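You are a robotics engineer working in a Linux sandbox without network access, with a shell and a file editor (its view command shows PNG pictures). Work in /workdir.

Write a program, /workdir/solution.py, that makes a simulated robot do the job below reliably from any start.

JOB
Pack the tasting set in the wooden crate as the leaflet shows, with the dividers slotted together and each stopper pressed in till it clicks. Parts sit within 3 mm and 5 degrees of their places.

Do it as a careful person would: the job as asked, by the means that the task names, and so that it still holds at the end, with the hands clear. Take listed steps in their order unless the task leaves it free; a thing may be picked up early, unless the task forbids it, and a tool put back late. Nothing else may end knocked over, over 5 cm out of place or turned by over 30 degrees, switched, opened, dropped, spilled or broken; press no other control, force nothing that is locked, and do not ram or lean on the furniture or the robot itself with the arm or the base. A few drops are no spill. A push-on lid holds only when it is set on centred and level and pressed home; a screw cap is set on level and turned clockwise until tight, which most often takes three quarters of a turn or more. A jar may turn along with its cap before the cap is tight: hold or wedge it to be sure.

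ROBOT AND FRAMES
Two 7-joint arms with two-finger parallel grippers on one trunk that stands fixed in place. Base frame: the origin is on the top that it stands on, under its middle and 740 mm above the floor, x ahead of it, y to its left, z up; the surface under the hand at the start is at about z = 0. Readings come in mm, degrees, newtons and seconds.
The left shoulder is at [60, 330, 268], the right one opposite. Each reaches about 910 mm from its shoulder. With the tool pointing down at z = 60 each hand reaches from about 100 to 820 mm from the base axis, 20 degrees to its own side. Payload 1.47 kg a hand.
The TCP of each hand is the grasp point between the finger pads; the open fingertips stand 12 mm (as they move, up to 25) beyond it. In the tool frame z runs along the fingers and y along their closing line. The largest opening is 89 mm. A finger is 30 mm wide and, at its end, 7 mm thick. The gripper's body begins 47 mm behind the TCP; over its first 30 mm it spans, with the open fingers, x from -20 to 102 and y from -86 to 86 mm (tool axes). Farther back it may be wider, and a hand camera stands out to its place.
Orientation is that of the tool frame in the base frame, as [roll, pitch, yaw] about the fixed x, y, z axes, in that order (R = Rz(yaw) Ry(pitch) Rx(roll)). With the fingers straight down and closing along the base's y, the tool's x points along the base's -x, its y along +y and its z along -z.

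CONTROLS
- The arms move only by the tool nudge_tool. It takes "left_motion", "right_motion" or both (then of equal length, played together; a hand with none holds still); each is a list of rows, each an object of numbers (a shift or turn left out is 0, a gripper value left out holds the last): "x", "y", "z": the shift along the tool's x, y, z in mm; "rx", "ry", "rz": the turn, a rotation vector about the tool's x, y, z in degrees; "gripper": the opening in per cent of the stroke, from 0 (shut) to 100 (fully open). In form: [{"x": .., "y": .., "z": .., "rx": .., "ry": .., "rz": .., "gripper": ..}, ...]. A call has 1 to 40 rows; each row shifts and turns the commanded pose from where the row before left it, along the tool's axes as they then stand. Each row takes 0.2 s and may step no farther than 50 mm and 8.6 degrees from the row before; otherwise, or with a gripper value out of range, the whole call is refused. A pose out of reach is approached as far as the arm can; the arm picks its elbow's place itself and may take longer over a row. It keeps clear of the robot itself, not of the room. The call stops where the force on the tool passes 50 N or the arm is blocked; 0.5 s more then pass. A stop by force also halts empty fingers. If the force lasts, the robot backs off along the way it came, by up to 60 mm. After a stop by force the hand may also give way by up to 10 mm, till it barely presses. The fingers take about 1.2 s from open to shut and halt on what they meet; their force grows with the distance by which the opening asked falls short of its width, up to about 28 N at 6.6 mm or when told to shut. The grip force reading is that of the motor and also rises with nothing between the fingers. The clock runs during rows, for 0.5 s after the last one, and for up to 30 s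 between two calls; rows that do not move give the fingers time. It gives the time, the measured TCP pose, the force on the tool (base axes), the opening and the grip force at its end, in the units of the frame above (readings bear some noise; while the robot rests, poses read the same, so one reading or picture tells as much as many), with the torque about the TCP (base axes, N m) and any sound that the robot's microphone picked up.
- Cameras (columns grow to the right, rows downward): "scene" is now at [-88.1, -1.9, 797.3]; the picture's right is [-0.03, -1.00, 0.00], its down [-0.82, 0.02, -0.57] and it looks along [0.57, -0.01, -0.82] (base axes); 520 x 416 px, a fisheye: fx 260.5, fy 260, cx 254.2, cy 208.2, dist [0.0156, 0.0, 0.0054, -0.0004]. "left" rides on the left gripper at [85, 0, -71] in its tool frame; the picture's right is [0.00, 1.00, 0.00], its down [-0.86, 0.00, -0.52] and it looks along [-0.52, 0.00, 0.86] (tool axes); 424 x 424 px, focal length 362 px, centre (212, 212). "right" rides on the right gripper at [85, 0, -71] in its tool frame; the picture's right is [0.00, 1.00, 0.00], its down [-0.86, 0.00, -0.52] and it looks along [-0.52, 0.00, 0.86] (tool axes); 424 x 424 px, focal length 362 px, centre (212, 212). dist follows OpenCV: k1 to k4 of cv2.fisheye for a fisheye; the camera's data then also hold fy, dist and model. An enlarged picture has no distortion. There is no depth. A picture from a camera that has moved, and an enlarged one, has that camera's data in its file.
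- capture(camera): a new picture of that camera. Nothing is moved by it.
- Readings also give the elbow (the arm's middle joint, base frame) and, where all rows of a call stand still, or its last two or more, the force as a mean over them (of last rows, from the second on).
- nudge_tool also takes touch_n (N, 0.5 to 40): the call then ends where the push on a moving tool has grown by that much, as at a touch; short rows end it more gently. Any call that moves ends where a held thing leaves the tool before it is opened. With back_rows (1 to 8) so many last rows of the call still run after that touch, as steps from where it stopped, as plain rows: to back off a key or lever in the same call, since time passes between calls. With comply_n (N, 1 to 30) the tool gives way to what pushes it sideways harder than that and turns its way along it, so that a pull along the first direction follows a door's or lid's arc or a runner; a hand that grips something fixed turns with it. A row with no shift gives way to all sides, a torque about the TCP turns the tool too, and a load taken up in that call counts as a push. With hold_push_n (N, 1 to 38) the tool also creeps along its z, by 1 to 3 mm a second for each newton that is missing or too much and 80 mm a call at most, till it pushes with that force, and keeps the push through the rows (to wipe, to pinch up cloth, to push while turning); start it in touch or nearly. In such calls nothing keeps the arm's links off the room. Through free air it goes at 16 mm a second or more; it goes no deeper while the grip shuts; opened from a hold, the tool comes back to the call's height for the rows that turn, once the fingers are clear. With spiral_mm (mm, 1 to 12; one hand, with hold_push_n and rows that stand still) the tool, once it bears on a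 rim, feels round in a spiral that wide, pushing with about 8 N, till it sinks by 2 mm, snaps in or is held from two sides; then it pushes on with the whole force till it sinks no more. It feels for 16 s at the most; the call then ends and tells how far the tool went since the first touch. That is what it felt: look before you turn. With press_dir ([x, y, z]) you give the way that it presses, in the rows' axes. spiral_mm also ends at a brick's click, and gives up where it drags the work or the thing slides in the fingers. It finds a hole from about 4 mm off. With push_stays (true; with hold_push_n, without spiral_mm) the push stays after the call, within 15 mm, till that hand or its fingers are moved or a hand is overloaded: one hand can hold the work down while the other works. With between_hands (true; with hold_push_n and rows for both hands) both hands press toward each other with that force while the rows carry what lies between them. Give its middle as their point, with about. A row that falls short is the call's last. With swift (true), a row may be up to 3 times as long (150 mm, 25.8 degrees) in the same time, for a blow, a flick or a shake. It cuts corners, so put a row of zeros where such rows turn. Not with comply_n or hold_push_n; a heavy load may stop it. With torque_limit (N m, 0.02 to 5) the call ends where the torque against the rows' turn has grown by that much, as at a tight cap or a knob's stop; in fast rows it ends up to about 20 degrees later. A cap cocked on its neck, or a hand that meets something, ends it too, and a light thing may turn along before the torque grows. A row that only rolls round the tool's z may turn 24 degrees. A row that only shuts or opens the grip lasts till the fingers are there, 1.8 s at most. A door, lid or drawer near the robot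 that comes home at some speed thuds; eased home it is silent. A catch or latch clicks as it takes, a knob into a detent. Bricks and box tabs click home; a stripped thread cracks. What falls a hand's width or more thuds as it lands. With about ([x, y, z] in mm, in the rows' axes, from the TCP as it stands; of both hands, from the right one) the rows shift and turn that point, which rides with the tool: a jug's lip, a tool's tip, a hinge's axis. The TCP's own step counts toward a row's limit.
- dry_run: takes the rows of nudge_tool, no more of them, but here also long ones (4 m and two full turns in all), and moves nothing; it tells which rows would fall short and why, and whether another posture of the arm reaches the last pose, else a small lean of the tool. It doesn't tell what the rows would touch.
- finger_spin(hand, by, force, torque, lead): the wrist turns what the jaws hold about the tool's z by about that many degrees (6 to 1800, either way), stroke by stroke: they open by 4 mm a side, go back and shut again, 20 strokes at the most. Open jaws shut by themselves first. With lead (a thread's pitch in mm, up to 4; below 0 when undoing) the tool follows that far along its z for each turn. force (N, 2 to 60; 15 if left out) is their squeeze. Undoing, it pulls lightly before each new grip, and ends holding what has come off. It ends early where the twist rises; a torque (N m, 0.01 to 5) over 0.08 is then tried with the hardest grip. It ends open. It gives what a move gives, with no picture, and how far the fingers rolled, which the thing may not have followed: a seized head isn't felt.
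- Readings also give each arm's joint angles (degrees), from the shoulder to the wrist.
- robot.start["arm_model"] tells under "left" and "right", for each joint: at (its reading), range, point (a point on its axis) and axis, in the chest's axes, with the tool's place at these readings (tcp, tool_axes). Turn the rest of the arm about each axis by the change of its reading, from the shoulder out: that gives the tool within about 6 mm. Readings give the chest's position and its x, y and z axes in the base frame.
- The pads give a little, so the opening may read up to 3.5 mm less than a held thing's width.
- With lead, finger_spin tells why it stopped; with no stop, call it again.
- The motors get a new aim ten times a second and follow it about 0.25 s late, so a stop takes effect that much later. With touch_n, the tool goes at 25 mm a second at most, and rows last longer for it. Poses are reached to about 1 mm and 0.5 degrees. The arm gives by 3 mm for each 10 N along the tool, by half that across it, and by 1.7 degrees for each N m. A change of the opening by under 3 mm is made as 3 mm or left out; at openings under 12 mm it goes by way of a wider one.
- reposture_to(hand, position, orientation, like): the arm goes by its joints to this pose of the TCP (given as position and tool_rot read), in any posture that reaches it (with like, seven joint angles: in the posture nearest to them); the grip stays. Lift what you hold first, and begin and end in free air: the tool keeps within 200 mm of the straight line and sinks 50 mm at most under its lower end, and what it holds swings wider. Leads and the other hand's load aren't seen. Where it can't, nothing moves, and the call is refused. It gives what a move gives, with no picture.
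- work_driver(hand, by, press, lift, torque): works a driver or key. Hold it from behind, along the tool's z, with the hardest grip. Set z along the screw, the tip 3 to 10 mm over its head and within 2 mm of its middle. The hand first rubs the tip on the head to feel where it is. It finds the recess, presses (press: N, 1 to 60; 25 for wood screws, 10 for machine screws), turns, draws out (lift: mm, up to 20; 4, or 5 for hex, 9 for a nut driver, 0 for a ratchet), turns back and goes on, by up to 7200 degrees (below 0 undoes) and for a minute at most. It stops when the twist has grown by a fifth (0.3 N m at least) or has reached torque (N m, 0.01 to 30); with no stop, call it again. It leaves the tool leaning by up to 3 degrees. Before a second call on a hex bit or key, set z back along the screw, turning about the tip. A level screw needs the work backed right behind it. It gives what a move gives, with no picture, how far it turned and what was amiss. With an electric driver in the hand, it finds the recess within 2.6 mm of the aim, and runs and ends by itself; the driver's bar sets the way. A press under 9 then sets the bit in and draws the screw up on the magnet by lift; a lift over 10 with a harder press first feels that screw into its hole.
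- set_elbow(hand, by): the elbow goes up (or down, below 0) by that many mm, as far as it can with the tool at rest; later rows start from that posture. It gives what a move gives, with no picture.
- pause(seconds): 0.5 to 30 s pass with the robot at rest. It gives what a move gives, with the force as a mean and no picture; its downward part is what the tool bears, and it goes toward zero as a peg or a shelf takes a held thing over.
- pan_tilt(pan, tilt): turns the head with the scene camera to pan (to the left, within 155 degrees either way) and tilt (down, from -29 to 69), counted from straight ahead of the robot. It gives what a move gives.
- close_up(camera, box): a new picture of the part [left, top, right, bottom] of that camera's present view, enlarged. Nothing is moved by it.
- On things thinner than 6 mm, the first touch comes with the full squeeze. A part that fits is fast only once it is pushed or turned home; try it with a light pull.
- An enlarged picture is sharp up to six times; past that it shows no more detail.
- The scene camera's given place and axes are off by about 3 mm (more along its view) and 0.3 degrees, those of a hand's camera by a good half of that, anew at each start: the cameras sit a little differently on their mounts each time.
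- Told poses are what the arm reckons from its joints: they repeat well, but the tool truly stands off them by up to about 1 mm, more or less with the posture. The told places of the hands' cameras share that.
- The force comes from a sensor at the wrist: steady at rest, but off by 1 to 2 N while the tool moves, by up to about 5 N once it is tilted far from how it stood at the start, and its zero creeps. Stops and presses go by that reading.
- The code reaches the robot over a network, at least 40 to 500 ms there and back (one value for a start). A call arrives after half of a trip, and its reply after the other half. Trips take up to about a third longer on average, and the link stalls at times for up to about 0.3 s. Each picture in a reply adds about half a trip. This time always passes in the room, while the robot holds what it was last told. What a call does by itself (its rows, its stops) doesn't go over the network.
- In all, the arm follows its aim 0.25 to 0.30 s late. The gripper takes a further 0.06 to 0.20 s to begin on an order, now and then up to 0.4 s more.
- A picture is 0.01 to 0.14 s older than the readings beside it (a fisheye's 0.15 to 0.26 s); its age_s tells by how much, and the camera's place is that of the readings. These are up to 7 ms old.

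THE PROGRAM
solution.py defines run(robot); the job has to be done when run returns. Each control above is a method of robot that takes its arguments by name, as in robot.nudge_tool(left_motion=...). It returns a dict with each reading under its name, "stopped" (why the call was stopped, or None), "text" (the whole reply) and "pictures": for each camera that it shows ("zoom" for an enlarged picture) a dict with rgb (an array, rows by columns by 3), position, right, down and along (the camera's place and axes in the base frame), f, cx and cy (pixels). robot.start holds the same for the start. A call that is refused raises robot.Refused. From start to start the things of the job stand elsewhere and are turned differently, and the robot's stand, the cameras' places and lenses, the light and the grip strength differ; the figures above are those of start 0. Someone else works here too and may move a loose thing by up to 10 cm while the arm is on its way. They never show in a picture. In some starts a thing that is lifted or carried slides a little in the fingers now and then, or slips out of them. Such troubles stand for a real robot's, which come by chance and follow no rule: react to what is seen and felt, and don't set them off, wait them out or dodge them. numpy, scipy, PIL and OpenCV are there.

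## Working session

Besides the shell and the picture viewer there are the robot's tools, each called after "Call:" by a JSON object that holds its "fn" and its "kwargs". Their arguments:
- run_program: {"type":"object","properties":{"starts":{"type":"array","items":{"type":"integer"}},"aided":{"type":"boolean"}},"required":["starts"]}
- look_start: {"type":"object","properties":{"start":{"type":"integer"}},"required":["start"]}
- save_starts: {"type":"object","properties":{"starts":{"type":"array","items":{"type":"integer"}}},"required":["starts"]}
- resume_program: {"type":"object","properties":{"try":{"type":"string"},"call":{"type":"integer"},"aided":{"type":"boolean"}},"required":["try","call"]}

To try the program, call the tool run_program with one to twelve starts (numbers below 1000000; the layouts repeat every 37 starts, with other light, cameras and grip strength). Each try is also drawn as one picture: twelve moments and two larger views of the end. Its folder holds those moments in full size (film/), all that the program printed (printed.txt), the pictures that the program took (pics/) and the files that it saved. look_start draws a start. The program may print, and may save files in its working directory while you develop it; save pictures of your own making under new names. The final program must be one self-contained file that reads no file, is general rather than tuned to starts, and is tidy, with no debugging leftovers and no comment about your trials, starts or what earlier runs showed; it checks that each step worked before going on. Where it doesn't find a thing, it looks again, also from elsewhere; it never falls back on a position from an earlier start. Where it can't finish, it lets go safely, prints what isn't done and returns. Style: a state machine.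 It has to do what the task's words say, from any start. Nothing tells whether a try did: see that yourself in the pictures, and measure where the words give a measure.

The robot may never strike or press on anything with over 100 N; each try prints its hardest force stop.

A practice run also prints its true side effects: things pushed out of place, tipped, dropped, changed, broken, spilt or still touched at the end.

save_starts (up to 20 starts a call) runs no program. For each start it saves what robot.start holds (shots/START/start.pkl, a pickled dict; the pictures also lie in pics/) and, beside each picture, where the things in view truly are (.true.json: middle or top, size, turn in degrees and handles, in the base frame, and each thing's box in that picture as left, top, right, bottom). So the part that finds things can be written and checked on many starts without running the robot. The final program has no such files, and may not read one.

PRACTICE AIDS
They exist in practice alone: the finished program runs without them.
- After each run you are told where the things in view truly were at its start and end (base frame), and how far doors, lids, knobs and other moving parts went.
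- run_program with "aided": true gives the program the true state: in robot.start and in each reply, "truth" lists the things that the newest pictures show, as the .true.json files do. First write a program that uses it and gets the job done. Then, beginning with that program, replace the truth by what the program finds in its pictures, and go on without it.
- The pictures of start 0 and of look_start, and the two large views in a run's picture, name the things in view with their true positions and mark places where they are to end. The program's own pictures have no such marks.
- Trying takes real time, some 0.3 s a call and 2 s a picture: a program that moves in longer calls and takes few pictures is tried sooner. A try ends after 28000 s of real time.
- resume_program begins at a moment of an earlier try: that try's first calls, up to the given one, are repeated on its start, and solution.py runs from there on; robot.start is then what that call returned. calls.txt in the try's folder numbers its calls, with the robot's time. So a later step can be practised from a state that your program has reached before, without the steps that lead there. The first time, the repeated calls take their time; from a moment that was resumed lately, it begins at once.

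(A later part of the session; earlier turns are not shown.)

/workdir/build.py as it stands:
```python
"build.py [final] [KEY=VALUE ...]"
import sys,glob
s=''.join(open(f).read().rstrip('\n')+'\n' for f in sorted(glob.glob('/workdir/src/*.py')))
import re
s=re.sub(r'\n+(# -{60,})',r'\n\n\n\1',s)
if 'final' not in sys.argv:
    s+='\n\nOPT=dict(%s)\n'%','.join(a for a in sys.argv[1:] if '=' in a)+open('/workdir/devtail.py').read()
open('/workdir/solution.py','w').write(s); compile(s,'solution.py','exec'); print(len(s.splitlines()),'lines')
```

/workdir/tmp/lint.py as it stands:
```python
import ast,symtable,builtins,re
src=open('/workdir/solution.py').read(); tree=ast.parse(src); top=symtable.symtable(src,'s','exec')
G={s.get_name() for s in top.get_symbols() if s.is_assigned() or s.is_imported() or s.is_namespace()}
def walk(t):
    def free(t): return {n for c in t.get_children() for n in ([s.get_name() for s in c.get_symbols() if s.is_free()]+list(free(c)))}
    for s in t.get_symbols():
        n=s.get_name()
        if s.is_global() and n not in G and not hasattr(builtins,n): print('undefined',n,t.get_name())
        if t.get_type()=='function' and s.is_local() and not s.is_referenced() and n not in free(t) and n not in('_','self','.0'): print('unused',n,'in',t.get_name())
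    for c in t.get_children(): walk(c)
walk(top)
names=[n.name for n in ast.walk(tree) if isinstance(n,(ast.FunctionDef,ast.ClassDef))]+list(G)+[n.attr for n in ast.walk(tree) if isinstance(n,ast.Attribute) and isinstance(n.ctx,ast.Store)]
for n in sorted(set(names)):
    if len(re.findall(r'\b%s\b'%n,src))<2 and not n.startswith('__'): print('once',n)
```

```bash
cd /workdir && python3 build.py final && python3 tmp/lint.py; awk 'length>120' solution.py | head; grep -n "open(\|pickle\|truth\|OPT" solution.py; head -40 solution.py; cp solution.py tmp/final_v1.py
```

```text
2877 lines
unused spacing in box_points
unused elbow in arm_balls
unused foot in hide_robot
unused a in capsule
unused b in capsule
unused radius in capsule
unused score in grid_search
unused R in score
unused spacing in __init__
unused grow in silhouette
unused frame in silhouette
unused around in silhouette
unused near in next
unused views in find_dividers
unused rack in find_dividers
unused lengths in find_dividers
unused slot in find_dividers
unused fit in find_dividers
unused up in face_marks
unused function in in_parts
unused but in hide_known_edges
unused a in hide_known_edges
unused b in hide_known_edges
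unused c in hide_known_edges
unused d in hide_known_edges
unused divider in grasps_at
unused tips in grasps_at
unused forward_way in grasps_at
unused width in grasps_at
unused opening in grasps_at
unused x in arm_room
unused slanted in station
unused tilts in plan
unused extra in rescue_plan
unused flip in rescue_plan
unused put in rescue_plan
unused pick in rescue_plan
unused height in resting_goals
unused axes in resting_goals
unused R in shift
unused read in genexpr
unused load in work_free
unused views in search_cells
unused colour in search_cells
unused inspected in take_stock
unused upright in lambda
"""Packs the tasting set in the wooden crate, as the leaflet shows.

The program is a state machine (class Job, at the end). Things are found by fitting their
known shapes to the pictures, every grasp is planned against a model of the table, and each
step is checked by sight and by feel before the next one begins.
Lengths are in mm, in the robot's base frame; angles are in radians unless said otherwise.
"""
import math
from collections import Counter
from copy import copy
from dataclasses import dataclass, replace
from functools import lru_cache
from itertools import permutations, product

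import cv2
import numpy as np
from scipy.optimize import linear_sum_assignment
from scipy.spatial import cKDTree
from scipy.spatial.distance import cdist
from scipy.spatial.transform import Rotation


# ---------------------------------------------------------------- geometry

X, Y, Z = np.eye(3)
rad = math.radians


def unit(v):
    return v / np.maximum(np.linalg.norm(v, axis=-1, keepdims=True), 1e-9)


def dot(a, b):
    return (a * b).sum(-1)


def dist(a, b=0.0):
    return float(np.linalg.norm(np.subtract(a, b)))
```

Call:
{"fn": "run_program", "kwargs": {"starts": [268,269,270,271,272,273,274,275]}}

```text
start 268: the program ran to its end; ended at 1577 s after 995 calls; force stops 0; side effects: none; picture: runs/051_start268/film.png
truly, at the start (base frame, mm): wooden crate middle [365.0, 80.0, 35.0], turned -90.0 degrees; long divider middle [405.0, 348.0, 32.0], turned -90.0 degrees; long divider middle [445.0, 348.0, 32.0], turned -90.0 degrees; short divider middle [285.0, 340.0, 32.0], turned -90.0 degrees; short divider middle [325.0, 340.0, 32.0], turned -90.0 degrees; short divider middle [365.0, 340.0, 32.0], turned -90.0 degrees; blue bottle middle [567.0, -270.0, 22.0], turned -85.0 degrees; blue shot glass middle [253.0, -218.0, 39.0], turned 5.0 degrees; blue shot glass middle [357.0, -156.0, 39.0], turned 90.0 degrees; blue shot glass middle [444.0, -220.0, 39.0], turned 90.0 degrees; green bottle middle [406.0, -303.0, 57.0], turned 149.0 degrees; green shot glass middle [144.0, -103.0, 30.0], turned -117.0 degrees; green shot glass middle [357.0, -92.0, 39.0], turned 90.0 degrees; green shot glass middle [444.0, -156.0, 39.0], turned 90.0 degrees; orange bottle middle [216.0, -302.0, 57.0], turned -60.0 degrees; orange shot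 glass middle [470.0, -77.0, 39.0], turned -2.0 degrees
truly, at the end (base frame, mm): wooden crate middle [367.0, 81.0, 35.0], turned -90.0 degrees; long divider middle [396.0, 80.0, 38.0], turned -90.0 degrees; long divider middle [339.0, 80.0, 38.0], turned -90.0 degrees; short divider middle [367.0, 137.0, 38.0], turned 180.0 degrees; short divider middle [368.0, 80.0, 38.0], turned -180.0 degrees; short divider middle [368.0, 23.0, 38.0], turned -180.0 degrees; blue bottle middle [424.0, 167.0, 63.0], turned -34.0 degrees; blue shot glass middle [425.0, -4.0, 45.0], turned -40.0 degrees; blue shot glass middle [424.0, 110.0, 45.0], turned 90.0 degrees; blue shot glass middle [424.0, 52.0, 45.0], turned 90.0 degrees; green bottle middle [368.0, 167.0, 63.0], turned 148.0 degrees; green shot glass middle [367.0, -4.0, 45.0], turned -27.0 degrees; green shot glass middle [367.0, 110.0, 45.0], turned 76.0 degrees; green shot glass middle [366.0, 53.0, 45.0], turned 90.0 degrees; orange bottle middle [311.0, 167.0, 63.0], turned -59.0 degrees; orange shot glass middle [309.0, 109.0, 45.0], turned 12.0 degrees
The tasting set is packed.

start 269: the program ran to its end; ended at 2041 s after 1306 calls; force stops 0; side effects: none; picture: runs/051_start269/film.png
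truly, at the start (base frame, mm): wooden crate middle [315.0, 80.0, 35.0], turned -90.0 degrees; long divider middle [355.0, 348.0, 32.0], turned -90.0 degrees; long divider middle [395.0, 348.0, 32.0], turned -90.0 degrees; short divider middle [235.0, 340.0, 32.0], turned -90.0 degrees; short divider middle [275.0, 340.0, 32.0], turned -90.0 degrees; short divider middle [315.0, 340.0, 32.0], turned -90.0 degrees; blue bottle middle [327.0, -394.0, 27.0], turned -176.0 degrees; blue shot glass middle [83.0, -116.0, 30.0], turned -94.0 degrees; blue shot glass middle [307.0, -156.0, 39.0], turned 90.0 degrees; blue shot glass middle [518.0, -299.0, 20.0], turned -76.0 degrees; green bottle middle [394.0, -284.0, 57.0], turned 90.0 degrees; green shot glass middle [184.0, -101.0, 39.0], turned 178.0 degrees; green shot glass middle [307.0, -92.0, 39.0], turned 90.0 degrees; green shot glass middle [394.0, -156.0, 39.0], turned 90.0 degrees; orange bottle middle [220.0, -284.0, 57.0], turned 90.0 degrees; orange shot glass middle [394.0, -92.0, 39.0], turned 90.0 degrees
truly, at the end (base frame, mm): wooden crate middle [317.0, 81.0, 35.0], turned -90.0 degrees; long divider middle [345.0, 80.0, 38.0], turned -90.0 degrees; long divider middle [288.0, 81.0, 38.0], turned -90.0 degrees; short divider middle [317.0, 137.0, 38.0], turned -180.0 degrees; short divider middle [317.0, 81.0, 38.0], turned 0.0 degrees; short divider middle [317.0, 24.0, 38.0], turned 180.0 degrees; blue bottle middle [375.0, 167.0, 63.0], turned -170.0 degrees; blue shot glass middle [373.0, 51.0, 45.0], turned 101.0 degrees; blue shot glass middle [375.0, 110.0, 45.0], turned 104.0 degrees; blue shot glass middle [374.0, -4.0, 45.0], turned -43.0 degrees; green bottle middle [317.0, 168.0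, 63.0], turned 90.0 degrees; green shot glass middle [317.0, 52.0, 45.0], turned 162.0 degrees; green shot glass middle [317.0, 110.0, 45.0], turned 90.0 degrees; green shot glass middle [317.0, -5.0, 45.0], turned 75.0 degrees; orange bottle middle [260.0, 167.0, 63.0], turned 86.0 degrees; orange shot glass middle [260.0, 109.0, 45.0], turned 146.0 degrees
Trouble in state take: stopped in row 5 (left hand): the held thing left the tool; the commanded pose is now the measured one
Trouble in state take: stopped in row 5 (right hand): the held thing left the tool; the commanded pose is now the measured one
The tasting set is packed.

start 270: the program ran to its end; ended at 2881 s after 1648 calls; force stops 0; side effects: shop tee was pushed out of place; picture: runs/051_start270/film.png
truly, at the start (base frame, mm): wooden crate middle [365.0, 30.0, 35.0], turned -90.0 degrees; long divider middle [405.0, 298.0, 32.0], turned -90.0 degrees; long divider middle [445.0, 298.0, 32.0], turned -90.0 degrees; short divider middle [285.0, 290.0, 32.0], turned -90.0 degrees; short divider middle [325.0, 290.0, 32.0], turned -90.0 degrees; short divider middle [365.0, 290.0, 32.0], turned -90.0 degrees; blue bottle middle [374.0, -443.0, 25.0], turned 11.0 degrees; blue shot glass middle [178.0, -163.0, 30.0], turned 145.0 degrees; blue shot glass middle [357.0, -206.0, 39.0], turned 90.0 degrees; blue shot glass middle [556.0, -273.0, 20.0], turned -91.0 degrees; green bottle middle [441.0, -366.0, 57.0], turned 173.0 degrees; green shot glass middle [207.0, -327.0, 39.0], turned 179.0 degrees; green shot glass middle [332.0, -136.0, 39.0], turned -169.0 degrees; green shot glass middle [444.0, -206.0, 39.0], turned 90.0 degrees; orange bottle middle [298.0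, -447.0, 26.0], turned -176.0 degrees; orange shot glass middle [421.0, -137.0, 39.0], turned 153.0 degrees
truly, at the end (base frame, mm): wooden crate middle [366.0, 31.0, 35.0], turned -90.0 degrees; long divider middle [394.0, 31.0, 38.0], turned -90.0 degrees; long divider middle [337.0, 31.0, 38.0], turned -90.0 degrees; short divider middle [366.0, 87.0, 38.0], turned 180.0 degrees; short divider middle [366.0, 30.0, 38.0], turned 180.0 degrees; short divider middle [365.0, -26.0, 38.0], turned 180.0 degrees; blue bottle middle [423.0, 118.0, 63.0], turned 93.0 degrees; blue shot glass middle [424.0, 4.0, 45.0], turned 154.0 degrees; blue shot glass middle [422.0, 61.0, 45.0], turned 90.0 degrees; blue shot glass middle [424.0, -56.0, 45.0], turned 99.0 degrees; green bottle middle [365.0, 117.0, 63.0], turned 174.0 degrees; green shot glass middle [365.0, -54.0, 45.0], turned -80.0 degrees; green shot glass middle [366.0, 60.0, 45.0], turned -168.0 degrees; green shot glass middle [365.0, 2.0, 45.0], turned 75.0 degrees; orange bottle middle [310.0, 117.0, 63.0], turned 116.0 degrees; orange shot glass middle [309.0, 60.0, 45.0], turned -162.0 degrees
Trouble in state take: the fingers met something on their way to the blue bottle
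Trouble in state set_down: the blue bottle lands on something
Trouble in state recover: stopped in row 5 (right hand): the held thing left the tool; the commanded pose is now the measured one
Trouble in state take: the orange bottle isn't seen where it was
Trouble in state take: the orange bottle isn't seen where it was
Trouble in state take: the orange bottle isn't seen where it was
Trouble in state take: the orange bottle isn't seen where it was
Trouble in state take: the blue bottle isn't seen where it was
The tasting set is packed.

start 271: the program ran to its end; ended at 4228 s after 2323 calls; force stops 0; side effects: none; picture: runs/051_start271/film.png
truly, at the start (base frame, mm): wooden crate middle [365.0, 130.0, 35.0], turned -90.0 degrees; long divider middle [405.0, 398.0, 32.0], turned -90.0 degrees; long divider middle [445.0, 398.0, 32.0], turned -90.0 degrees; short divider middle [285.0, 390.0, 32.0], turned -90.0 degrees; short divider middle [325.0, 390.0, 32.0], turned -90.0 degrees; short divider middle [365.0, 390.0, 32.0], turned -90.0 degrees; blue bottle middle [351.0, -263.0, 57.0], turned -67.0 degrees; blue shot glass middle [247.0, -91.0, 39.0], turned -84.0 degrees; blue shot glass middle [357.0, -106.0, 39.0], turned 90.0 degrees; blue shot glass middle [444.0, -170.0, 39.0], turned 90.0 degrees; green bottle middle [474.0, -265.0, 57.0], turned 104.0 degrees; green shot glass middle [270.0, -170.0, 39.0], turned 90.0 degrees; green shot glass middle [357.0, -42.0, 39.0], turned 90.0 degrees; green shot glass middle [444.0, -106.0, 39.0], turned 90.0 degrees; orange bottle middle [150.0, -267.0, 22.0], turned -92.0 degrees; orange shot glass middle [444.0, -42.0, 39.0], turned 90.0 degrees
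truly, at the end (base frame, mm): wooden crate middle [366.0, 130.0, 35.0], turned -90.0 degrees; long divider middle [398.0, 399.0, 25.0], turned -82.0 degrees; long divider middle [338.0, 130.0, 38.0], turned -90.0 degrees; short divider middle [285.0, 390.0, 32.0], turned -90.0 degrees; short divider middle [325.0, 390.0, 32.0], turned -90.0 degrees; short divider middle [365.0, 390.0, 32.0], turned -89.0 degrees; blue bottle middle [351.0, -263.0, 57.0], turned -67.0 degrees; blue shot glass middle [247.0, -91.0, 39.0], turned -84.0 degrees; blue shot glass middle [357.0, -106.0, 39.0], turned 90.0 degrees; blue shot glass middle [444.0, -170.0, 39.0], turned 90.0 degrees; green bottle middle [474.0, -265.0, 57.0], turned 104.0 degrees; green shot glass middle [270.0, -170.0, 39.0], turned 90.0 degrees; green shot glass middle [357.0, -42.0, 39.0], turned 90.0 degrees; green shot glass middle [444.0, -106.0, 39.0], turned 90.0 degrees; orange bottle middle [150.0, -267.0, 22.0], turned -92.0 degrees; orange shot glass middle [444.0, -42.0, 39.0], turned 90.0 degrees
Trouble in state take: stopped in row 5 (left hand): the held thing left the tool; the commanded pose is now the measured one
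Trouble in state take: the fingers didn't get hold of the long divider
Trouble in state take: the fingers didn't get hold of the long divider
Trouble in state take: the fingers didn't get hold of the long divider
Trouble in state take: the fingers didn't get hold of the long divider
Trouble in state take: the fingers didn't get hold of the long divider
Trouble in state take: the fingers didn't get hold of the long divider
Trouble in state take: the fingers didn't get hold of the long divider
Trouble in state take: the fingers didn't get hold of the long divider
Trouble in state take: the fingers didn't get hold of the long divider
Trouble in state choose: nothing of this step can be reached
Trouble in state take: the fingers didn't get hold of the long divider
Trouble in state take: the fingers didn't get hold of the long divider
Trouble in state take: the fingers didn't get hold of the long divider
Trouble in state take: the fingers didn't get hold of the long divider
Trouble in state take: the fingers didn't get hold of the long divider
Trouble in state take: the fingers didn't get hold of the long divider
Trouble in state take: the fingers didn't get hold of the long divider
Trouble in state take: the fingers didn't get hold of the long divider
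Trouble in state choose: nothing of this step can be reached
Trouble in state take: the fingers didn't get hold of the long divider
Trouble in state take: the fingers didn't get hold of the long divider
Trouble in state take: the fingers didn't get hold of the long divider
Trouble in state take: the fingers didn't get hold of the long divider
Trouble in state take: the fingers didn't get hold of the long divider
Not done: long divider not seated, short divider not seated, short divider not seated, short divider not seated, orange bottle not packed, green bottle not packed, blue bottle not packed, orange glass not packed, orange glass not packed, orange glass not packed, green glass not packed, green glass not packed, green glass not packed, blue glass not packed, blue glass not packed, blue glass not packed, stopper of the orange bottle not clicked in, stopper of the green bottle not clicked in, stopper of the blue bottle not clicked in

start 272: the program ran to its end; ended at 1970 s after 1241 calls; force stops 0; side effects: none; picture: runs/051_start272/film.png
truly, at the start (base frame, mm): wooden crate middle [315.0, 80.0, 35.0], turned -90.0 degrees; long divider middle [355.0, 348.0, 32.0], turned -90.0 degrees; long divider middle [395.0, 348.0, 32.0], turned -90.0 degrees; short divider middle [235.0, 340.0, 32.0], turned -90.0 degrees; short divider middle [275.0, 340.0, 32.0], turned -90.0 degrees; short divider middle [315.0, 340.0, 32.0], turned -90.0 degrees; blue bottle middle [307.0, -284.0, 57.0], turned 90.0 degrees; blue shot glass middle [220.0, -92.0, 39.0], turned 90.0 degrees; blue shot glass middle [307.0, -156.0, 39.0], turned 90.0 degrees; blue shot glass middle [394.0, -220.0, 39.0], turned 90.0 degrees; green bottle middle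 [440.0, -317.0, 57.0], turned 155.0 degrees; green shot glass middle [93.0, -218.0, 30.0], turned 170.0 degrees; green shot glass middle [307.0, -92.0, 39.0], turned 90.0 degrees; green shot glass middle [510.0, -209.0, 20.0], turned -100.0 degrees; orange bottle middle [201.0, -380.0, 22.0], turned 2.0 degrees; orange shot glass middle [381.0, -122.0, 39.0], turned -35.0 degrees
truly, at the end (base frame, mm): wooden crate middle [317.0, 81.0, 35.0], turned -90.0 degrees; long divider middle [346.0, 80.0, 38.0], turned -90.0 degrees; long divider middle [289.0, 80.0, 38.0], turned -90.0 degrees; short divider middle [318.0, 138.0, 38.0], turned -180.0 degrees; short divider middle [318.0, 80.0, 38.0], turned -180.0 degrees; short divider middle [318.0, 23.0, 38.0], turned -180.0 degrees; blue bottle middle [375.0, 167.0, 63.0], turned 94.0 degrees; blue shot glass middle [374.0, 109.0, 45.0], turned -165.0 degrees; blue shot glass middle [374.0, 52.0, 45.0], turned 105.0 degrees; blue shot glass middle [374.0, -4.0, 45.0], turned 90.0 degrees; green bottle middle [317.0, 167.0, 63.0], turned 155.0 degrees; green shot glass middle [317.0, 53.0, 45.0], turned -166.0 degrees; green shot glass middle [318.0, 108.0, 45.0], turned 89.0 degrees; green shot glass middle [316.0, -6.0, 45.0], turned -161.0 degrees; orange bottle middle [262.0, 167.0, 63.0], turned 116.0 degrees; orange shot glass middle [260.0, 109.0, 45.0], turned -35.0 degrees
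Trouble in state take: the stopper isn't seen where it was
Trouble in state take: stopped in row 5 (right hand): the held thing left the tool; the commanded pose is now the measured one
The tasting set is packed.

start 273: the program ran to its end; ended at 1539 s after 1019 calls; force stops 0; side effects: none; picture: runs/051_start273/film.png
truly, at the start (base frame, mm): wooden crate middle [365.0, 130.0, 35.0], turned -90.0 degrees; long divider middle [405.0, 398.0, 32.0], turned -90.0 degrees; long divider middle [445.0, 398.0, 32.0], turned -90.0 degrees; short divider middle [285.0, 390.0, 32.0], turned -90.0 degrees; short divider middle [325.0, 390.0, 32.0], turned -90.0 degrees; short divider middle [365.0, 390.0, 32.0], turned -90.0 degrees; blue bottle middle [367.0, -259.0, 57.0], turned -110.0 degrees; blue shot glass middle [99.0, -57.0, 30.0], turned 125.0 degrees; blue shot glass middle [357.0, -106.0, 39.0], turned 90.0 degrees; blue shot glass middle [486.0, -104.0, 39.0], turned -89.0 degrees; green bottle middle [464.0, -240.0, 57.0], turned 150.0 degrees; green shot glass middle [254.0, -68.0, 39.0], turned 65.0 degrees; green shot glass middle [357.0, -42.0, 39.0], turned 90.0 degrees; green shot glass middle [422.0, -109.0, 39.0], turned -171.0 degrees; orange bottle middle [269.0, -347.0, 22.0], turned -175.0 degrees; orange shot glass middle [444.0, -42.0, 39.0], turned 90.0 degrees
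truly, at the end (base frame, mm): wooden crate middle [365.0, 130.0, 35.0], turned -90.0 degrees; long divider middle [394.0, 129.0, 38.0], turned -90.0 degrees; long divider middle [337.0, 129.0, 38.0], turned -90.0 degrees; short divider middle [366.0, 186.0, 38.0], turned 180.0 degrees; short divider middle [366.0, 129.0, 38.0], turned -180.0 degrees; short divider middle [366.0, 72.0, 38.0], turned -180.0 degrees; blue bottle middle [423.0, 216.0, 63.0], turned -110.0 degrees; blue shot glass middle [423.0, 44.0, 45.0], turned 170.0 degrees; blue shot glass middle [422.0, 158.0, 45.0], turned 90.0 degrees; blue shot glass middle [422.0, 101.0, 45.0], turned -119.0 degrees; green bottle middle [366.0, 217.0, 63.0], turned 150.0 degrees; green shot glass middle [366.0, 101.0, 45.0], turned 110.0 degrees; green shot glass middle [366.0, 158.0, 45.0], turned 120.0 degrees; green shot glass middle [364.0, 46.0, 45.0], turned -141.0 degrees; orange bottle middle [309.0, 217.0, 63.0], turned 140.0 degrees; orange shot glass middle [309.0, 158.0, 45.0], turned 75.0 degrees
The tasting set is packed.

start 274: the program ran to its end; ended at 1866 s after 1008 calls; force stops 0; side effects: none; picture: runs/051_start274/film.png
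truly, at the start (base frame, mm): wooden crate middle [365.0, 30.0, 35.0], turned -90.0 degrees; long divider middle [405.0, 298.0, 32.0], turned -90.0 degrees; long divider middle [445.0, 298.0, 32.0], turned -90.0 degrees; short divider middle [285.0, 290.0, 32.0], turned -90.0 degrees; short divider middle [325.0, 290.0, 32.0], turned -90.0 degrees; short divider middle [365.0, 290.0, 32.0], turned -90.0 degrees; blue bottle middle [331.0, -335.0, 57.0], turned -81.0 degrees; blue shot glass middle [270.0, -142.0, 39.0], turned 90.0 degrees; blue shot glass middle [357.0, -206.0, 39.0], turned 90.0 degrees; blue shot glass middle [444.0, -270.0, 39.0], turned 90.0 degrees; green bottle middle [482.0, -366.0, 57.0], turned -5.0 degrees; green shot glass middle [149.0, -208.0, 20.0], turned -91.0 degrees; green shot glass middle [357.0, -142.0, 39.0], turned 90.0 degrees; green shot glass middle [444.0, -206.0, 39.0], turned 90.0 degrees; orange bottle middle [259.0, -425.0, 22.0], turned -2.0 degrees; orange shot glass middle [444.0, -142.0, 39.0], turned 90.0 degrees
truly, at the end (base frame, mm): wooden crate middle [366.0, 31.0, 35.0], turned -90.0 degrees; long divider middle [395.0, 30.0, 38.0], turned -90.0 degrees; long divider middle [338.0, 30.0, 38.0], turned -90.0 degrees; short divider middle [367.0, 86.0, 38.0], turned 180.0 degrees; short divider middle [367.0, 29.0, 38.0], turned 180.0 degrees; short divider middle [367.0, -28.0, 38.0], turned 180.0 degrees; blue bottle middle [424.0, 117.0, 63.0], turned -81.0 degrees; blue shot glass middle [424.0, 59.0, 45.0], turned 91.0 degrees; blue shot glass middle [424.0, 1.0, 45.0], turned 90.0 degrees; blue shot glass middle [424.0, -56.0, 45.0], turned 90.0 degrees; green bottle middle [366.0, 116.0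, 63.0], turned -5.0 degrees; green shot glass middle [366.0, -55.0, 45.0], turned -6.0 degrees; green shot glass middle [366.0, 58.0, 45.0], turned 120.0 degrees; green shot glass middle [367.0, 2.0, 45.0], turned 90.0 degrees; orange bottle middle [309.0, 116.0, 63.0], turned 66.0 degrees; orange shot glass middle [309.0, 58.0, 45.0], turned 165.0 degrees
The tasting set is packed.

start 275: the program ran to its end; ended at 1439 s after 1013 calls; force stops 0; side effects: none; picture: runs/051_start275/film.png
truly, at the start (base frame, mm): wooden crate middle [365.0, 80.0, 35.0], turned -90.0 degrees; long divider middle [405.0, 348.0, 32.0], turned -90.0 degrees; long divider middle [445.0, 348.0, 32.0], turned -90.0 degrees; short divider middle [285.0, 340.0, 32.0], turned -90.0 degrees; short divider middle [325.0, 340.0, 32.0], turned -90.0 degrees; short divider middle [365.0, 340.0, 32.0], turned -90.0 degrees; blue bottle middle [357.0, -284.0, 57.0], turned 90.0 degrees; blue shot glass middle [252.0, -141.0, 39.0], turned -111.0 degrees; blue shot glass middle [357.0, -156.0, 39.0], turned 90.0 degrees; blue shot glass middle [495.0, -237.0, 39.0], turned -27.0 degrees; green bottle middle [464.0, -318.0, 57.0], turned 163.0 degrees; green shot glass middle [93.0, -196.0, 30.0], turned -126.0 degrees; green shot glass middle [357.0, -92.0, 39.0], turned 90.0 degrees; green shot glass middle [421.0, -158.0, 39.0], turned -75.0 degrees; orange bottle middle [285.0, -270.0, 57.0], turned -2.0 degrees; orange shot glass middle [444.0, -92.0, 39.0], turned 90.0 degrees
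truly, at the end (base frame, mm): wooden crate middle [366.0, 81.0, 35.0], turned -90.0 degrees; long divider middle [395.0, 80.0, 38.0], turned -90.0 degrees; long divider middle [338.0, 80.0, 38.0], turned -90.0 degrees; short divider middle [367.0, 137.0, 38.0], turned 180.0 degrees; short divider middle [367.0, 80.0, 38.0], turned 180.0 degrees; short divider middle [367.0, 23.0, 38.0], turned 180.0 degrees; blue bottle middle [424.0, 166.0, 63.0], turned 90.0 degrees; blue shot glass middle [423.0, 54.0, 45.0], turned -96.0 degrees; blue shot glass middle [423.0, 110.0, 45.0], turned 90.0 degrees; blue shot glass middle [423.0, -6.0, 45.0], turned 63.0 degrees; green bottle middle [368.0, 167.0, 63.0], turned -93.0 degrees; green shot glass middle [366.0, -5.0, 45.0], turned -141.0 degrees; green shot glass middle [365.0, 110.0, 45.0], turned 90.0 degrees; green shot glass middle [366.0, 54.0, 45.0], turned -90.0 degrees; orange bottle middle [310.0, 167.0, 63.0], turned -2.0 degrees; orange shot glass middle [310.0, 110.0, 45.0], turned 105.0 degrees
The tasting set is packed.
```

```bash
cd /workdir && ls runs/051_start270 runs/051_start271 runs/051_start271/film && ls runs/051_start271/pics | wc -l && head -5 runs/051_start271/calls.txt && cat pic.py
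```

```text
runs/051_start270:
calls.txt
film
film.png
pics
printed.txt
solution.py

runs/051_start271:
calls.txt
film
film.png
pics
printed.txt
solution.py

runs/051_start271/film:
00_0s.png
01_80s.png
02_200s.png
03_392s.png
04_751s.png
05_1035s.png
06_1432s.png
07_1966s.png
08_2687s.png
09_3144s.png
10_3673s.png
11_4228s.png
832
1 0.1 s dry_run
2 8.7 s nudge_tool
3 14.2 s nudge_tool
4 15.7 s set_elbow
5 16.6 s nudge_tool
"pic.py run scale cols calls...  -> tmp/m.png"
import sys; sys.path.insert(0,'/workdir')
exec(open('/workdir/replay.py').read())
f=Fake(sys.argv[1]); ims=[]
for a in sys.argv[4:]:
    for i in (range(*map(int,a.split('-'))) if '-' in a else [int(a)]):
        r=f.calls[i][2]
        if isinstance(r,dict) and r.get('pictures'):
            for p in f.reply(i)['pictures'].values(): ims.append(cv2.putText(p['rgb'].copy(),str(i),(5,18),0,.6,(255,0,0),2))
montage(ims,int(sys.argv[3]),'/workdir/tmp/m.png',float(sys.argv[2]))
```

View /workdir/runs/051_start270/film.png

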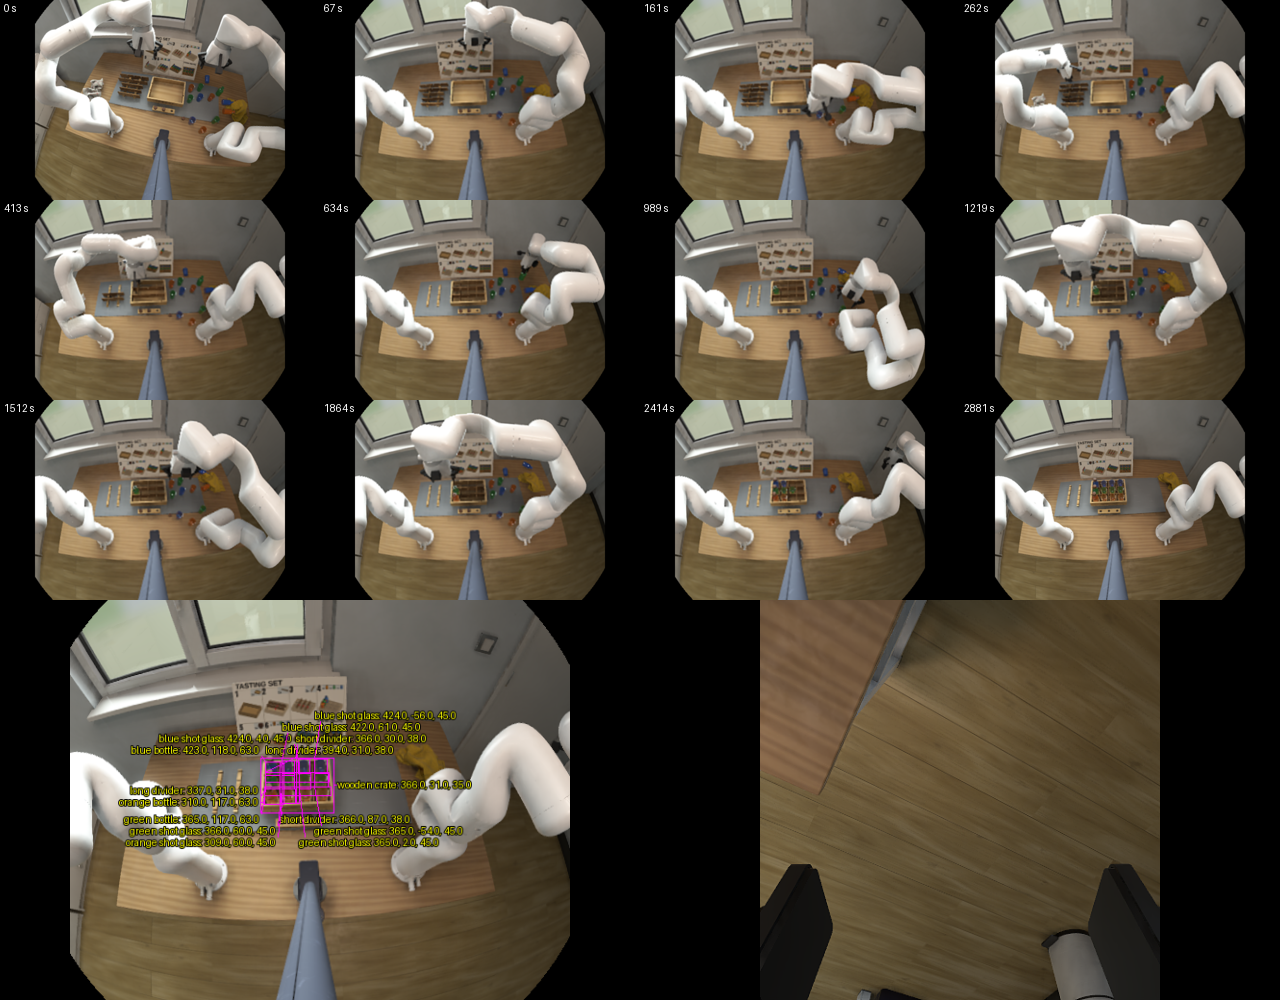

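View /workdir/runs/051_start271/film.png

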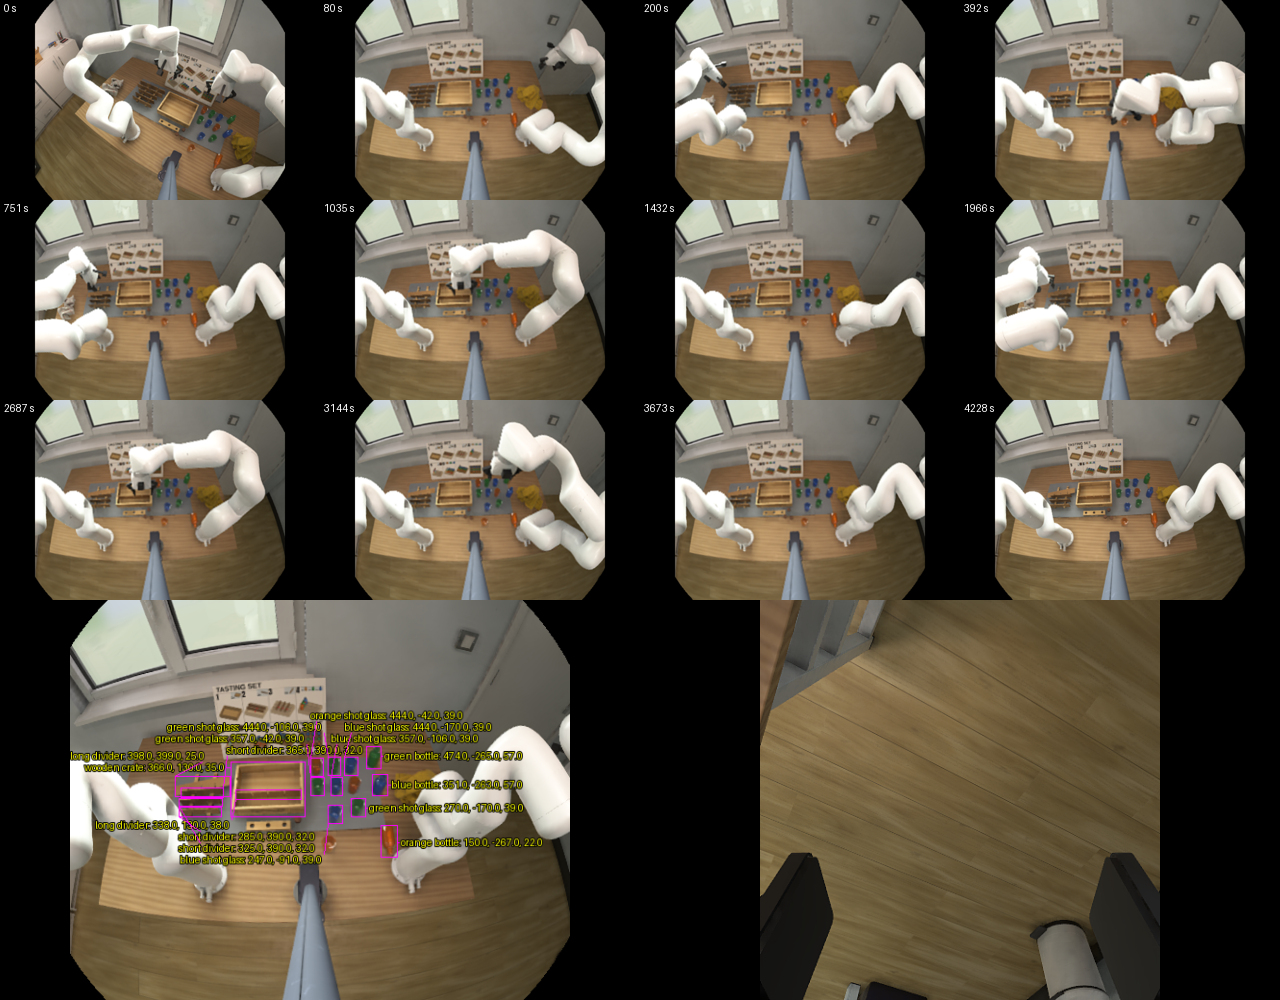

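```bash
cd /workdir && ls runs/051_start270/pics | head -8; awk '$2>600 && $2<1000' runs/051_start270/calls.txt | awk '{printf "%s:%s:%s ", $1,int($2),substr($4,1,5)}'; echo; cat runs/051_start270/pics/010_*.json | head -c 700; grep -c . runs/051_start270/calls.txt; grep -n "def montage" -A8 dev.py tools.py base.py | head -20
```

```text
000_left.json
000_left.png
000_right.json
000_right.png
000_scene.json
000_scene.png
019_scene.json
019_scene.png
323:601:nudge 324:602:nudge 325:604:pause 326:604:dry_r 327:612:nudge 328:613:nudge 329:614:pause 330:616:repos 331:617:dry_r 332:622:nudge 333:623:pause 334:623:dry_r 335:623:captu 336:627:nudge 337:628:nudge 338:630:nudge 339:632:nudge 340:634:nudge 341:635:nudge 342:636:nudge 343:637:pause 344:637:captu 345:638:dry_r 346:645:nudge 347:646:nudge 348:648:nudge 349:649:pause 350:649:dry_r 351:649:captu 352:650:close 353:651:nudge 354:655:nudge 355:657:nudge 356:658:pause 357:660:nudge 358:662:nudge 359:663:nudge 360:664:pause 361:664:captu 362:665:close 363:668:dry_r 364:673:nudge 365:674:nudge 366:676:pause 367:676:dry_r 368:676:captu 369:676:close 370:680:nudge 371:682:nudge 372:683:pause 373:685:nudge 374:686:pause 375:686:dry_r 376:694:nudge 377:696:nudge 378:697:pause 379:698:repos 380:698:close 381:699:close 382:702:dry_r 383:711:nudge 384:712:set_e 385:713:pause 386:714:captu 387:714:dry_r 388:718:nudge 389:720:pause 390:720:captu 391:720:dry_r 392:725:nudge 393:726:nudge 394:727:pause 395:728:captu 396:728:dry_r 397:733:nudge 398:735:nudge 399:736:pause 400:736:captu 401:736:dry_r 402:741:nudge 403:742:nudge 404:743:nudge 405:744:pause 406:745:captu 407:745:dry_r 408:749:nudge 409:750:nudge 410:751:pause 411:752:captu 412:758:dry_r 413:761:nudge 414:762:nudge 415:763:pause 416:764:close 417:764:dry_r 418:771:nudge 419:772:nudge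 420:773:nudge 421:774:pause 422:774:close 423:775:dry_r 424:784:nudge 425:789:nudge 426:791:set_e 427:792:pause 428:792:close 429:800:dry_r 430:804:nudge 431:805:pause 432:806:dry_r 433:806:captu 434:807:nudge 435:808:nudge 436:812:nudge 437:818:nudge 438:820:nudge 439:821:nudge 440:823:pause 441:823:captu 442:823:dry_r 443:828:nudge 444:830:pause 445:830:dry_r 446:830:captu 447:834:nudge 448:835:nudge 449:837:nudge 450:838:pause 451:839:pause 452:841:nudge 453:842:nudge 454:843:pause 455:844:dry_r 456:845:nudge 457:846:pause 458:847:dry_r 459:851:nudge 460:852:pause 461:855:nudge 462:856:nudge 463:858:nudge 464:859:pause 465:861:nudge 466:863:nudge 467:864:pause 468:864:dry_r 469:870:nudge 470:871:nudge 471:872:pause 472:874:repos 473:874:close 474:874:close 475:877:dry_r 476:886:nudge 477:887:set_e 478:888:pause 479:888:captu 480:889:dry_r 481:893:nudge 482:894:nudge 483:896:pause 484:896:captu 485:896:dry_r 486:901:nudge 487:902:nudge 488:903:nudge 489:905:pause 490:905:captu 491:905:dry_r 492:910:nudge 493:912:nudge 494:913:pause 495:913:captu 496:914:dry_r 497:918:nudge 498:920:set_e 499:921:nudge 500:922:pause 501:922:captu 502:923:dry_r 503:927:nudge 504:928:set_e 505:930:nudge 506:931:nudge 507:932:pause 508:932:captu 509:938:dry_r 510:942:nudge 511:943:nudge 512:944:nudge 513:945:pause 514:946:close 515:946:dry_r 516:955:nudge 517:956:nudge 518:957:nudge 519:958:pause 520:958:close 521:959:dry_r 522:964:nudge 523:965:nudge 524:966:nudge 525:967:pause 526:968:close 527:968:dry_r 528:972:nudge 529:973:pause 530:973:close 531:973:dry_r 532:978:nudge 533:980:nudge 534:981:pause 535:981:close 536:982:dry_r 537:988:nudge 538:989:nudge 539:990:pause 540:990:close 
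1648
tools.py:10:def montage(ims,cols,path,scale=1):
tools.py-11-    h=max(i.shape[0] for i in ims); w=max(i.shape[1] for i in ims)
tools.py-12-    rows=(len(ims)+cols-1)//cols
tools.py-13-    M=np.zeros((rows*h,cols*w,3),np.uint8)
tools.py-14-    for k,i in enumerate(ims):
tools.py-15-        if i.ndim==2: i=np.dstack([i]*3)
tools.py-16-        M[k//cols*h:k//cols*h+i.shape[0],k%cols*w:k%cols*w+i.shape[1]]=i
tools.py-17-    if scale!=1: M=cv2.resize(M,None,fx=scale,fy=scale,interpolation=cv2.INTER_CUBIC)
tools.py-18-    Image.fromarray(M).save(path)cat: 'runs/051_start270/pics/010_*.json': No such file or directory
```

```bash
cd /workdir && cat src/f_dividers.py; grep -l "tee was" -r runs/*/ --include=*.txt | head
```

```text
# ---------------------------------------------------------------- dividers

LONG, SHORT, DIVIDER_HEIGHT, DIVIDER_THICKNESS = 231.0, 166.0, 45.0, 3.0
SLOT_WIDTH, SLOT_MOUTH = 4.2, 10.0
RACK_AT = np.array([-265.0, 0, 0])       # about there, in the mat's frame
RAIL_HALF, RAIL_HEIGHT, RAIL_OFFSET, RACK_PITCH = np.array([8.0, 92.0]), 12.0, 40.0, 40.0
RACK_SLOTS = RACK_PITCH * np.arange(-2, 3)
RAIL_EDGES = mirrored(rectangle(RAIL_HALF, RAIL_HEIGHT, 4) + [RAIL_OFFSET, 0, 0, 0, 0, 0], 0)
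DIVIDER_FIT = 0.2    # the score of a standing divider that is really there
FALLEN_FIT = 0.3     # and of a fallen one; twice that leaves no doubt


def top_edges(length, spacing):
    """The long edges of a divider's top. Its frame lies at the middle of its foot, with x along it."""
    edges = mirrored(line((-length / 2, DIVIDER_THICKNESS / 2, DIVIDER_HEIGHT),
                          (length / 2, DIVIDER_THICKNESS / 2, DIVIDER_HEIGHT), Y, spacing), 1)
    from_slot = np.abs(edges[:, :1] - [-PITCH, 0, PITCH]).min(1)
    return edges[from_slot > SLOT_MOUTH / 2] if length == LONG else edges


def divider_score(views, length, p, R, mm):
    """How clearly a standing divider shows: by its bright top, and by its ends against the mat."""
    x, top = length / 2, DIVIDER_HEIGHT
    tips = mirrored(line((x, -1, top), (x, 1, top), X, 0.7), 0)
    ends = mirrored(line((x, 0, 8), (x, 0, top), X, 4), 0)
    return (0.6 * bright_steps(views, top_edges(length, 4 * max(mm, 2)), p, R, min(mm, 2))
            + 0.15 * bright_steps(views, tips, p, R, mm) - 0.25 * grey_steps(views, ends, p, R, mm))


@dataclass(eq=False)
class Divider:
    length: float
    pose: Pose
    fallen: bool = False

    def __str__(self):
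        return "long divider" if self.length == LONG else "short divider"

    @property
    def p(self):
        return self.pose.p

    @property
    def middle(self):
        return self.pose.out(DIVIDER_HEIGHT / 2 * Z)

    def frames(self, _):
        return self.pose.R @ about_z(np.array([0, math.pi]))

    def moved(self, pose):
        return replace(self, pose=pose @ self.pose)

    def skin(self, margin=0.0):
        half = self.length / 2 + margin
        return self.pose.out(box_points((-half, half), (-margin, margin), (-margin, DIVIDER_HEIGHT + margin), 15))

    def distance(self, points):
        return box_distance(self.pose.into(points) - DIVIDER_HEIGHT / 2 * Z,
                            np.array([self.length, DIVIDER_THICKNESS, DIVIDER_HEIGHT]) / 2)


def fit_divider(views, divider, sizes=(2.0, 0.8)):
    pose, value = fit_flat(lambda p, R, mm: divider_score(views, divider.length, p, R, mm),
                           as_row(divider.pose), MAT_TOP, sizes, 100)
    return replace(divider, pose=pose), value


def find_rails(views, mat):
    """The frame of the rack, from its two rails and the tops of the dividers in its slots."""
    tops = np.vstack([top_edges(SHORT, 16) + [0, slot, 0, 0, 0, 0] for slot in RACK_SLOTS])

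    def score(p, R, mm):
        return bright_steps(views, RAIL_EDGES, p, R, mm) + 1.5 * bright_steps(views, tops, p, R, min(mm, 2))
    x, y, _ = mat.out(RACK_AT)
    row = grid_search(lambda rows: score(*flat_poses(rows, MAT_TOP), 3), x + np.arange(-45, 46, 1.5),
                      y + np.arange(-24, 25, 3), mat.yaw + np.radians([-1.5, 0, 1.5]))
    return fit_flat(score, row, MAT_TOP, (3, 1.5, 0.8), 90)[0]


def fit_in_slot(views, rack, slot, length):
    """The divider of this length that fits best in a slot of the rack, and its score."""
    def score(rows):
        return divider_score(views, length, rack.out(rows), np.tile(rack.R, (len(rows), 1, 1)), 3)
    along, across, _ = grid_search(score, np.arange(-60, 61, 3.0), slot + np.arange(-4.5, 5, 1.5), [0.0])
    divider, value = fit_divider(views, Divider(length, rack @ flat_pose(along, across, 0, 0)))
    return divider, value * (abs(rack.into(divider.p)[1] - slot) < 7)


def find_dividers(views, rack, lengths):
    """The dividers of these lengths that stand in the rack. A long one also fits as a short one, so it gets a lead."""
    fits = [{length: fit_in_slot(views, rack, slot, length) for length in set(lengths)} for slot in RACK_SLOTS]
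    gains = np.array([[fit[length][1] + 0.06 * (length == LONG) - DIVIDER_FIT for length in lengths]
                      for fit in fits]).clip(0)
    return [fits[i][lengths[k]][0] for i, k in zip(*linear_sum_assignment(gains, maximize=True)) if gains[i, k] > 0]


def shows_seated(view, divider):
    """Whether the top of a divider shows where it is when seated."""
    p = divider.p + np.arange(-2, 2.1, 0.5)[:, None] * divider.pose.R[:, 1]
    R = np.tile(divider.pose.R, (len(p), 1, 1))
    return bright_steps([view], top_edges(divider.length, 6), p, R, 1.5).max() > 0.3


@lru_cache(None)
def face_marks(length, spacing):
    """Around a divider's middle: its outline, the sides of its slots, and points all over its face."""
    a, b = length / 2, DIVIDER_HEIGHT / 2
    slots, up = ([-PITCH, 0, PITCH], 1) if length == LONG else ([-PITCH / 2, PITCH / 2], -1)
    outline = [mirrored(line((5 - a, 0, b), (a - 5, 0, b), Z, spacing), 2),
               mirrored(line((a, 0, 6 - b), (a, 0, b - 6), X, spacing / 3), 0)]
    sides = [line((x + side * SLOT_WIDTH / 2, 0, 3 * up), (x + side * SLOT_WIDTH / 2, 0, 15 * up), -side * X, 4)
             for x in slots for side in (-1, 1)]
    face = [(x, 0, z * up) for x in np.linspace(10 - a, a - 10, round(length / spacing / 1.5)) for z in (-15, -5, 14)
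            if z < 0 or np.abs(x - np.array(slots)).min() > 9]
    return np.vstack(outline), np.vstack(sides), np.array(face)


def fallen_score(views, length, p, R, mm):
    """How clearly a divider shows with its middle at these poses: as a plain wooden face with an outline and slots."""
    outline, slots, face = face_marks(length, 6 * max(mm, 1.5))
    total = 0
    for view in views:
        blur, reach = reach_for(view, p[0], mm)
        for edges, weight in [(outline, 1.0)] + [(slots, 0.6)] * (mm < 3):
            total = total + weight * strength(view.steps(view.colour(blur), *placed(edges, p, R), reach)).mean(1)
        pixels = view.project(face @ R.swapaxes(-1, -2) + p[:, None])
        colour, grey, seen = (view.read(image, pixels)
                              for image in (view.colour(min(blur, 1.6)), view.greyness(blur), view.free))
        plain = (colour * seen[..., None]).sum(1, keepdims=True) / seen.sum(1).clip(1e-6)[:, None, None]
        total = total - ((0.6 * strength(colour - plain) + 0.5 * grey) * seen).mean(1)
    return total / len(views)


def fit_fallen(views, divider, shift, swing, sizes=(2.5, 1.5, 0.8)):
    """Fit a divider in any pose. It may shift by about each row of shift and swing by about each row of swing."""
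    def poses(rows):
        return divider.middle + rows[:, :len(shift)] @ shift, turn(rows[:, len(shift):] @ swing) @ divider.pose.R
    row = np.zeros(len(shift) + len(swing))
    for k, mm in enumerate(sizes):
        def score(rows):
            return fallen_score(views, divider.length, *poses(rows), mm) - 0.003 * (rows ** 2).sum(1)
        row, value = maximise(score, row, np.full(len(row), 0.5 ** k), 8, 20 * len(row))
    (p,), (R,) = poses(row[None])
    seen = replace(divider, pose=Pose(p - DIVIDER_HEIGHT / 2 * R[:, 2], R))
    return seen, value / max(np.mean([view.sees(seen.skin()) for view in views]), 0.6)


def row_poses(rows):
    """Places and turns for rows of x, y, z, roll, pitch and yaw."""
    return rows[:, :3], Rotation.from_euler("xyz", rows[:, 3:]).as_matrix()


def in_parts(function, rows):
    return np.concatenate([function(part) for part in np.array_split(rows, len(rows) // 4000 + 1)])


def come_to_rest(rows, length, solid_distance):
    """The rows of dividers' middles, each with the height and pitch at which it lies lowest on what is below it."""
    low, high, step = rows[:, :2].min(0) - length / 2 - 10, rows[:, :2].max(0) + length / 2 + 10, 4.0
    grid = np.stack(np.meshgrid(*map(np.arange, [*low, 1], [*high, RIM + 2], [step] * 3), indexing="ij"), -1)
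    heights = (grid[..., 2] * (solid_distance(grid) < step / 2)).max(-1)
    along, pitches = np.linspace(-length / 2, length / 2, round(length / 7)), np.radians(np.arange(-36, 37, 2))[:, None]
    face = along[:, None, None] * X + np.linspace(-0.5, 0.5, 5)[:, None] * DIVIDER_HEIGHT * Z

    def rest(part):
        p, R = row_poses(part * [1, 1, 0, 1, 0, 1])
        points = p[:, None, None] + face @ R.swapaxes(1, 2)[:, None]
        i, k = np.moveaxis(np.round((points[..., :2] - low) / step).astype(int), -1, 0)
        profile = (heights[i, k] - points[..., 2]).max(-1)[:, None]
        lifts = ((profile + along * np.tan(pitches)) * (np.abs(along) <= length / 2 * np.cos(pitches))).max(-1)
        return np.column_stack([p[:, :2], lifts.min(1), part[:, 3], pitches[lifts.argmin(1), 0], part[:, 5]])
    return in_parts(rest, rows)


def search_fallen(views, near, solid_distance, attempt):
    """The best pose of a divider that has fallen near there: many are drawn, and the best unlike ones are refined."""
    rng, count, length = np.random.default_rng(attempt), 120000, near.length
    scatter = rng.normal(0, rng.choice([35, 80], (count, 1)), (count, 2)).clip(-160, 160)
    rows = np.column_stack([near.middle[:2] + scatter, rng.uniform(3, RIM + 15, count), rng.uniform(-UP, UP, count),
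                            rng.normal(0, rng.choice([0.08, 0.3], count)),
                            rng.normal(near.pose.yaw, rng.choice([0.15, 0.9], count))])
    rows[count // 3:] = come_to_rest(rows[count // 3:], length, solid_distance)      # the others may be wedged
    body, scale = face_marks(length, 16)[0], np.array([1, 1, 1, 18, length / 2, length / 2])

    def merit(part):
        p, R = row_poses(part)
        misfit = np.abs(solid_distance(placed(body, p, R)[0]).min(1) - DIVIDER_THICKNESS / 2)     # sunk in, or afloat
        return fallen_score(views, length, p, R, mm) - 0.015 * (misfit - mm / 2).clip(0)
    for mm, kept, apart in ((8, 3000, 10), (6, 1500, 10), (4, 600, 10), (2.5, 200, 10), (2, 60, 10), (1.5, 4, 40)):
        rows = rows[np.argsort(-in_parts(merit, rows))]
        best = rows[np.sort(np.unique(np.round(rows * scale / apart), axis=0, return_index=True)[1])[:kept]]
        if mm == 4:     # from here on its slots count, so it is also tried one slot farther and upside down
            along = np.pad(PITCH * row_poses(best[:100])[1][:, :, 0], ((0, 0), (0, 3)))
            best = np.vstack([best, best[:100] + along, best[:100] - along])
            best = np.vstack([best, best + [0, 0, 0, math.pi, 0, 0]])
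        rows = np.vstack([best, rng.normal(np.repeat(best, 6, 0), 0.6 * mm / scale)])
    fits = [fit_fallen(views, Divider(length, Pose(p - DIVIDER_HEIGHT / 2 * R[:, 2], R), True),
                       R.T * [[4], [2], [2]], R.T * [[rad(6)], [rad(1)], [rad(1)]]) for p, R in zip(*row_poses(best))]
    return max(fits, key=lambda fit: fit[1])


DIVIDER_SEATS = ([Divider(LONG, flat_pose(0, y, CRATE_FLOOR, 0)) for y in (PITCH / 2, -PITCH / 2)]
                 + [Divider(SHORT, flat_pose(x, 0, CRATE_FLOOR, math.pi / 2)) for x in (0, PITCH, -PITCH)])


def grid_edges(seats):
    """The edges of the crate's rim and of the dividers that sit in it."""
    tops = [np.hstack(placed(top_edges(seat.length, 7), seat.pose.p, seat.pose.R)) for seat in seats]
    return np.vstack([CRATE_EDGES, *tops])
```

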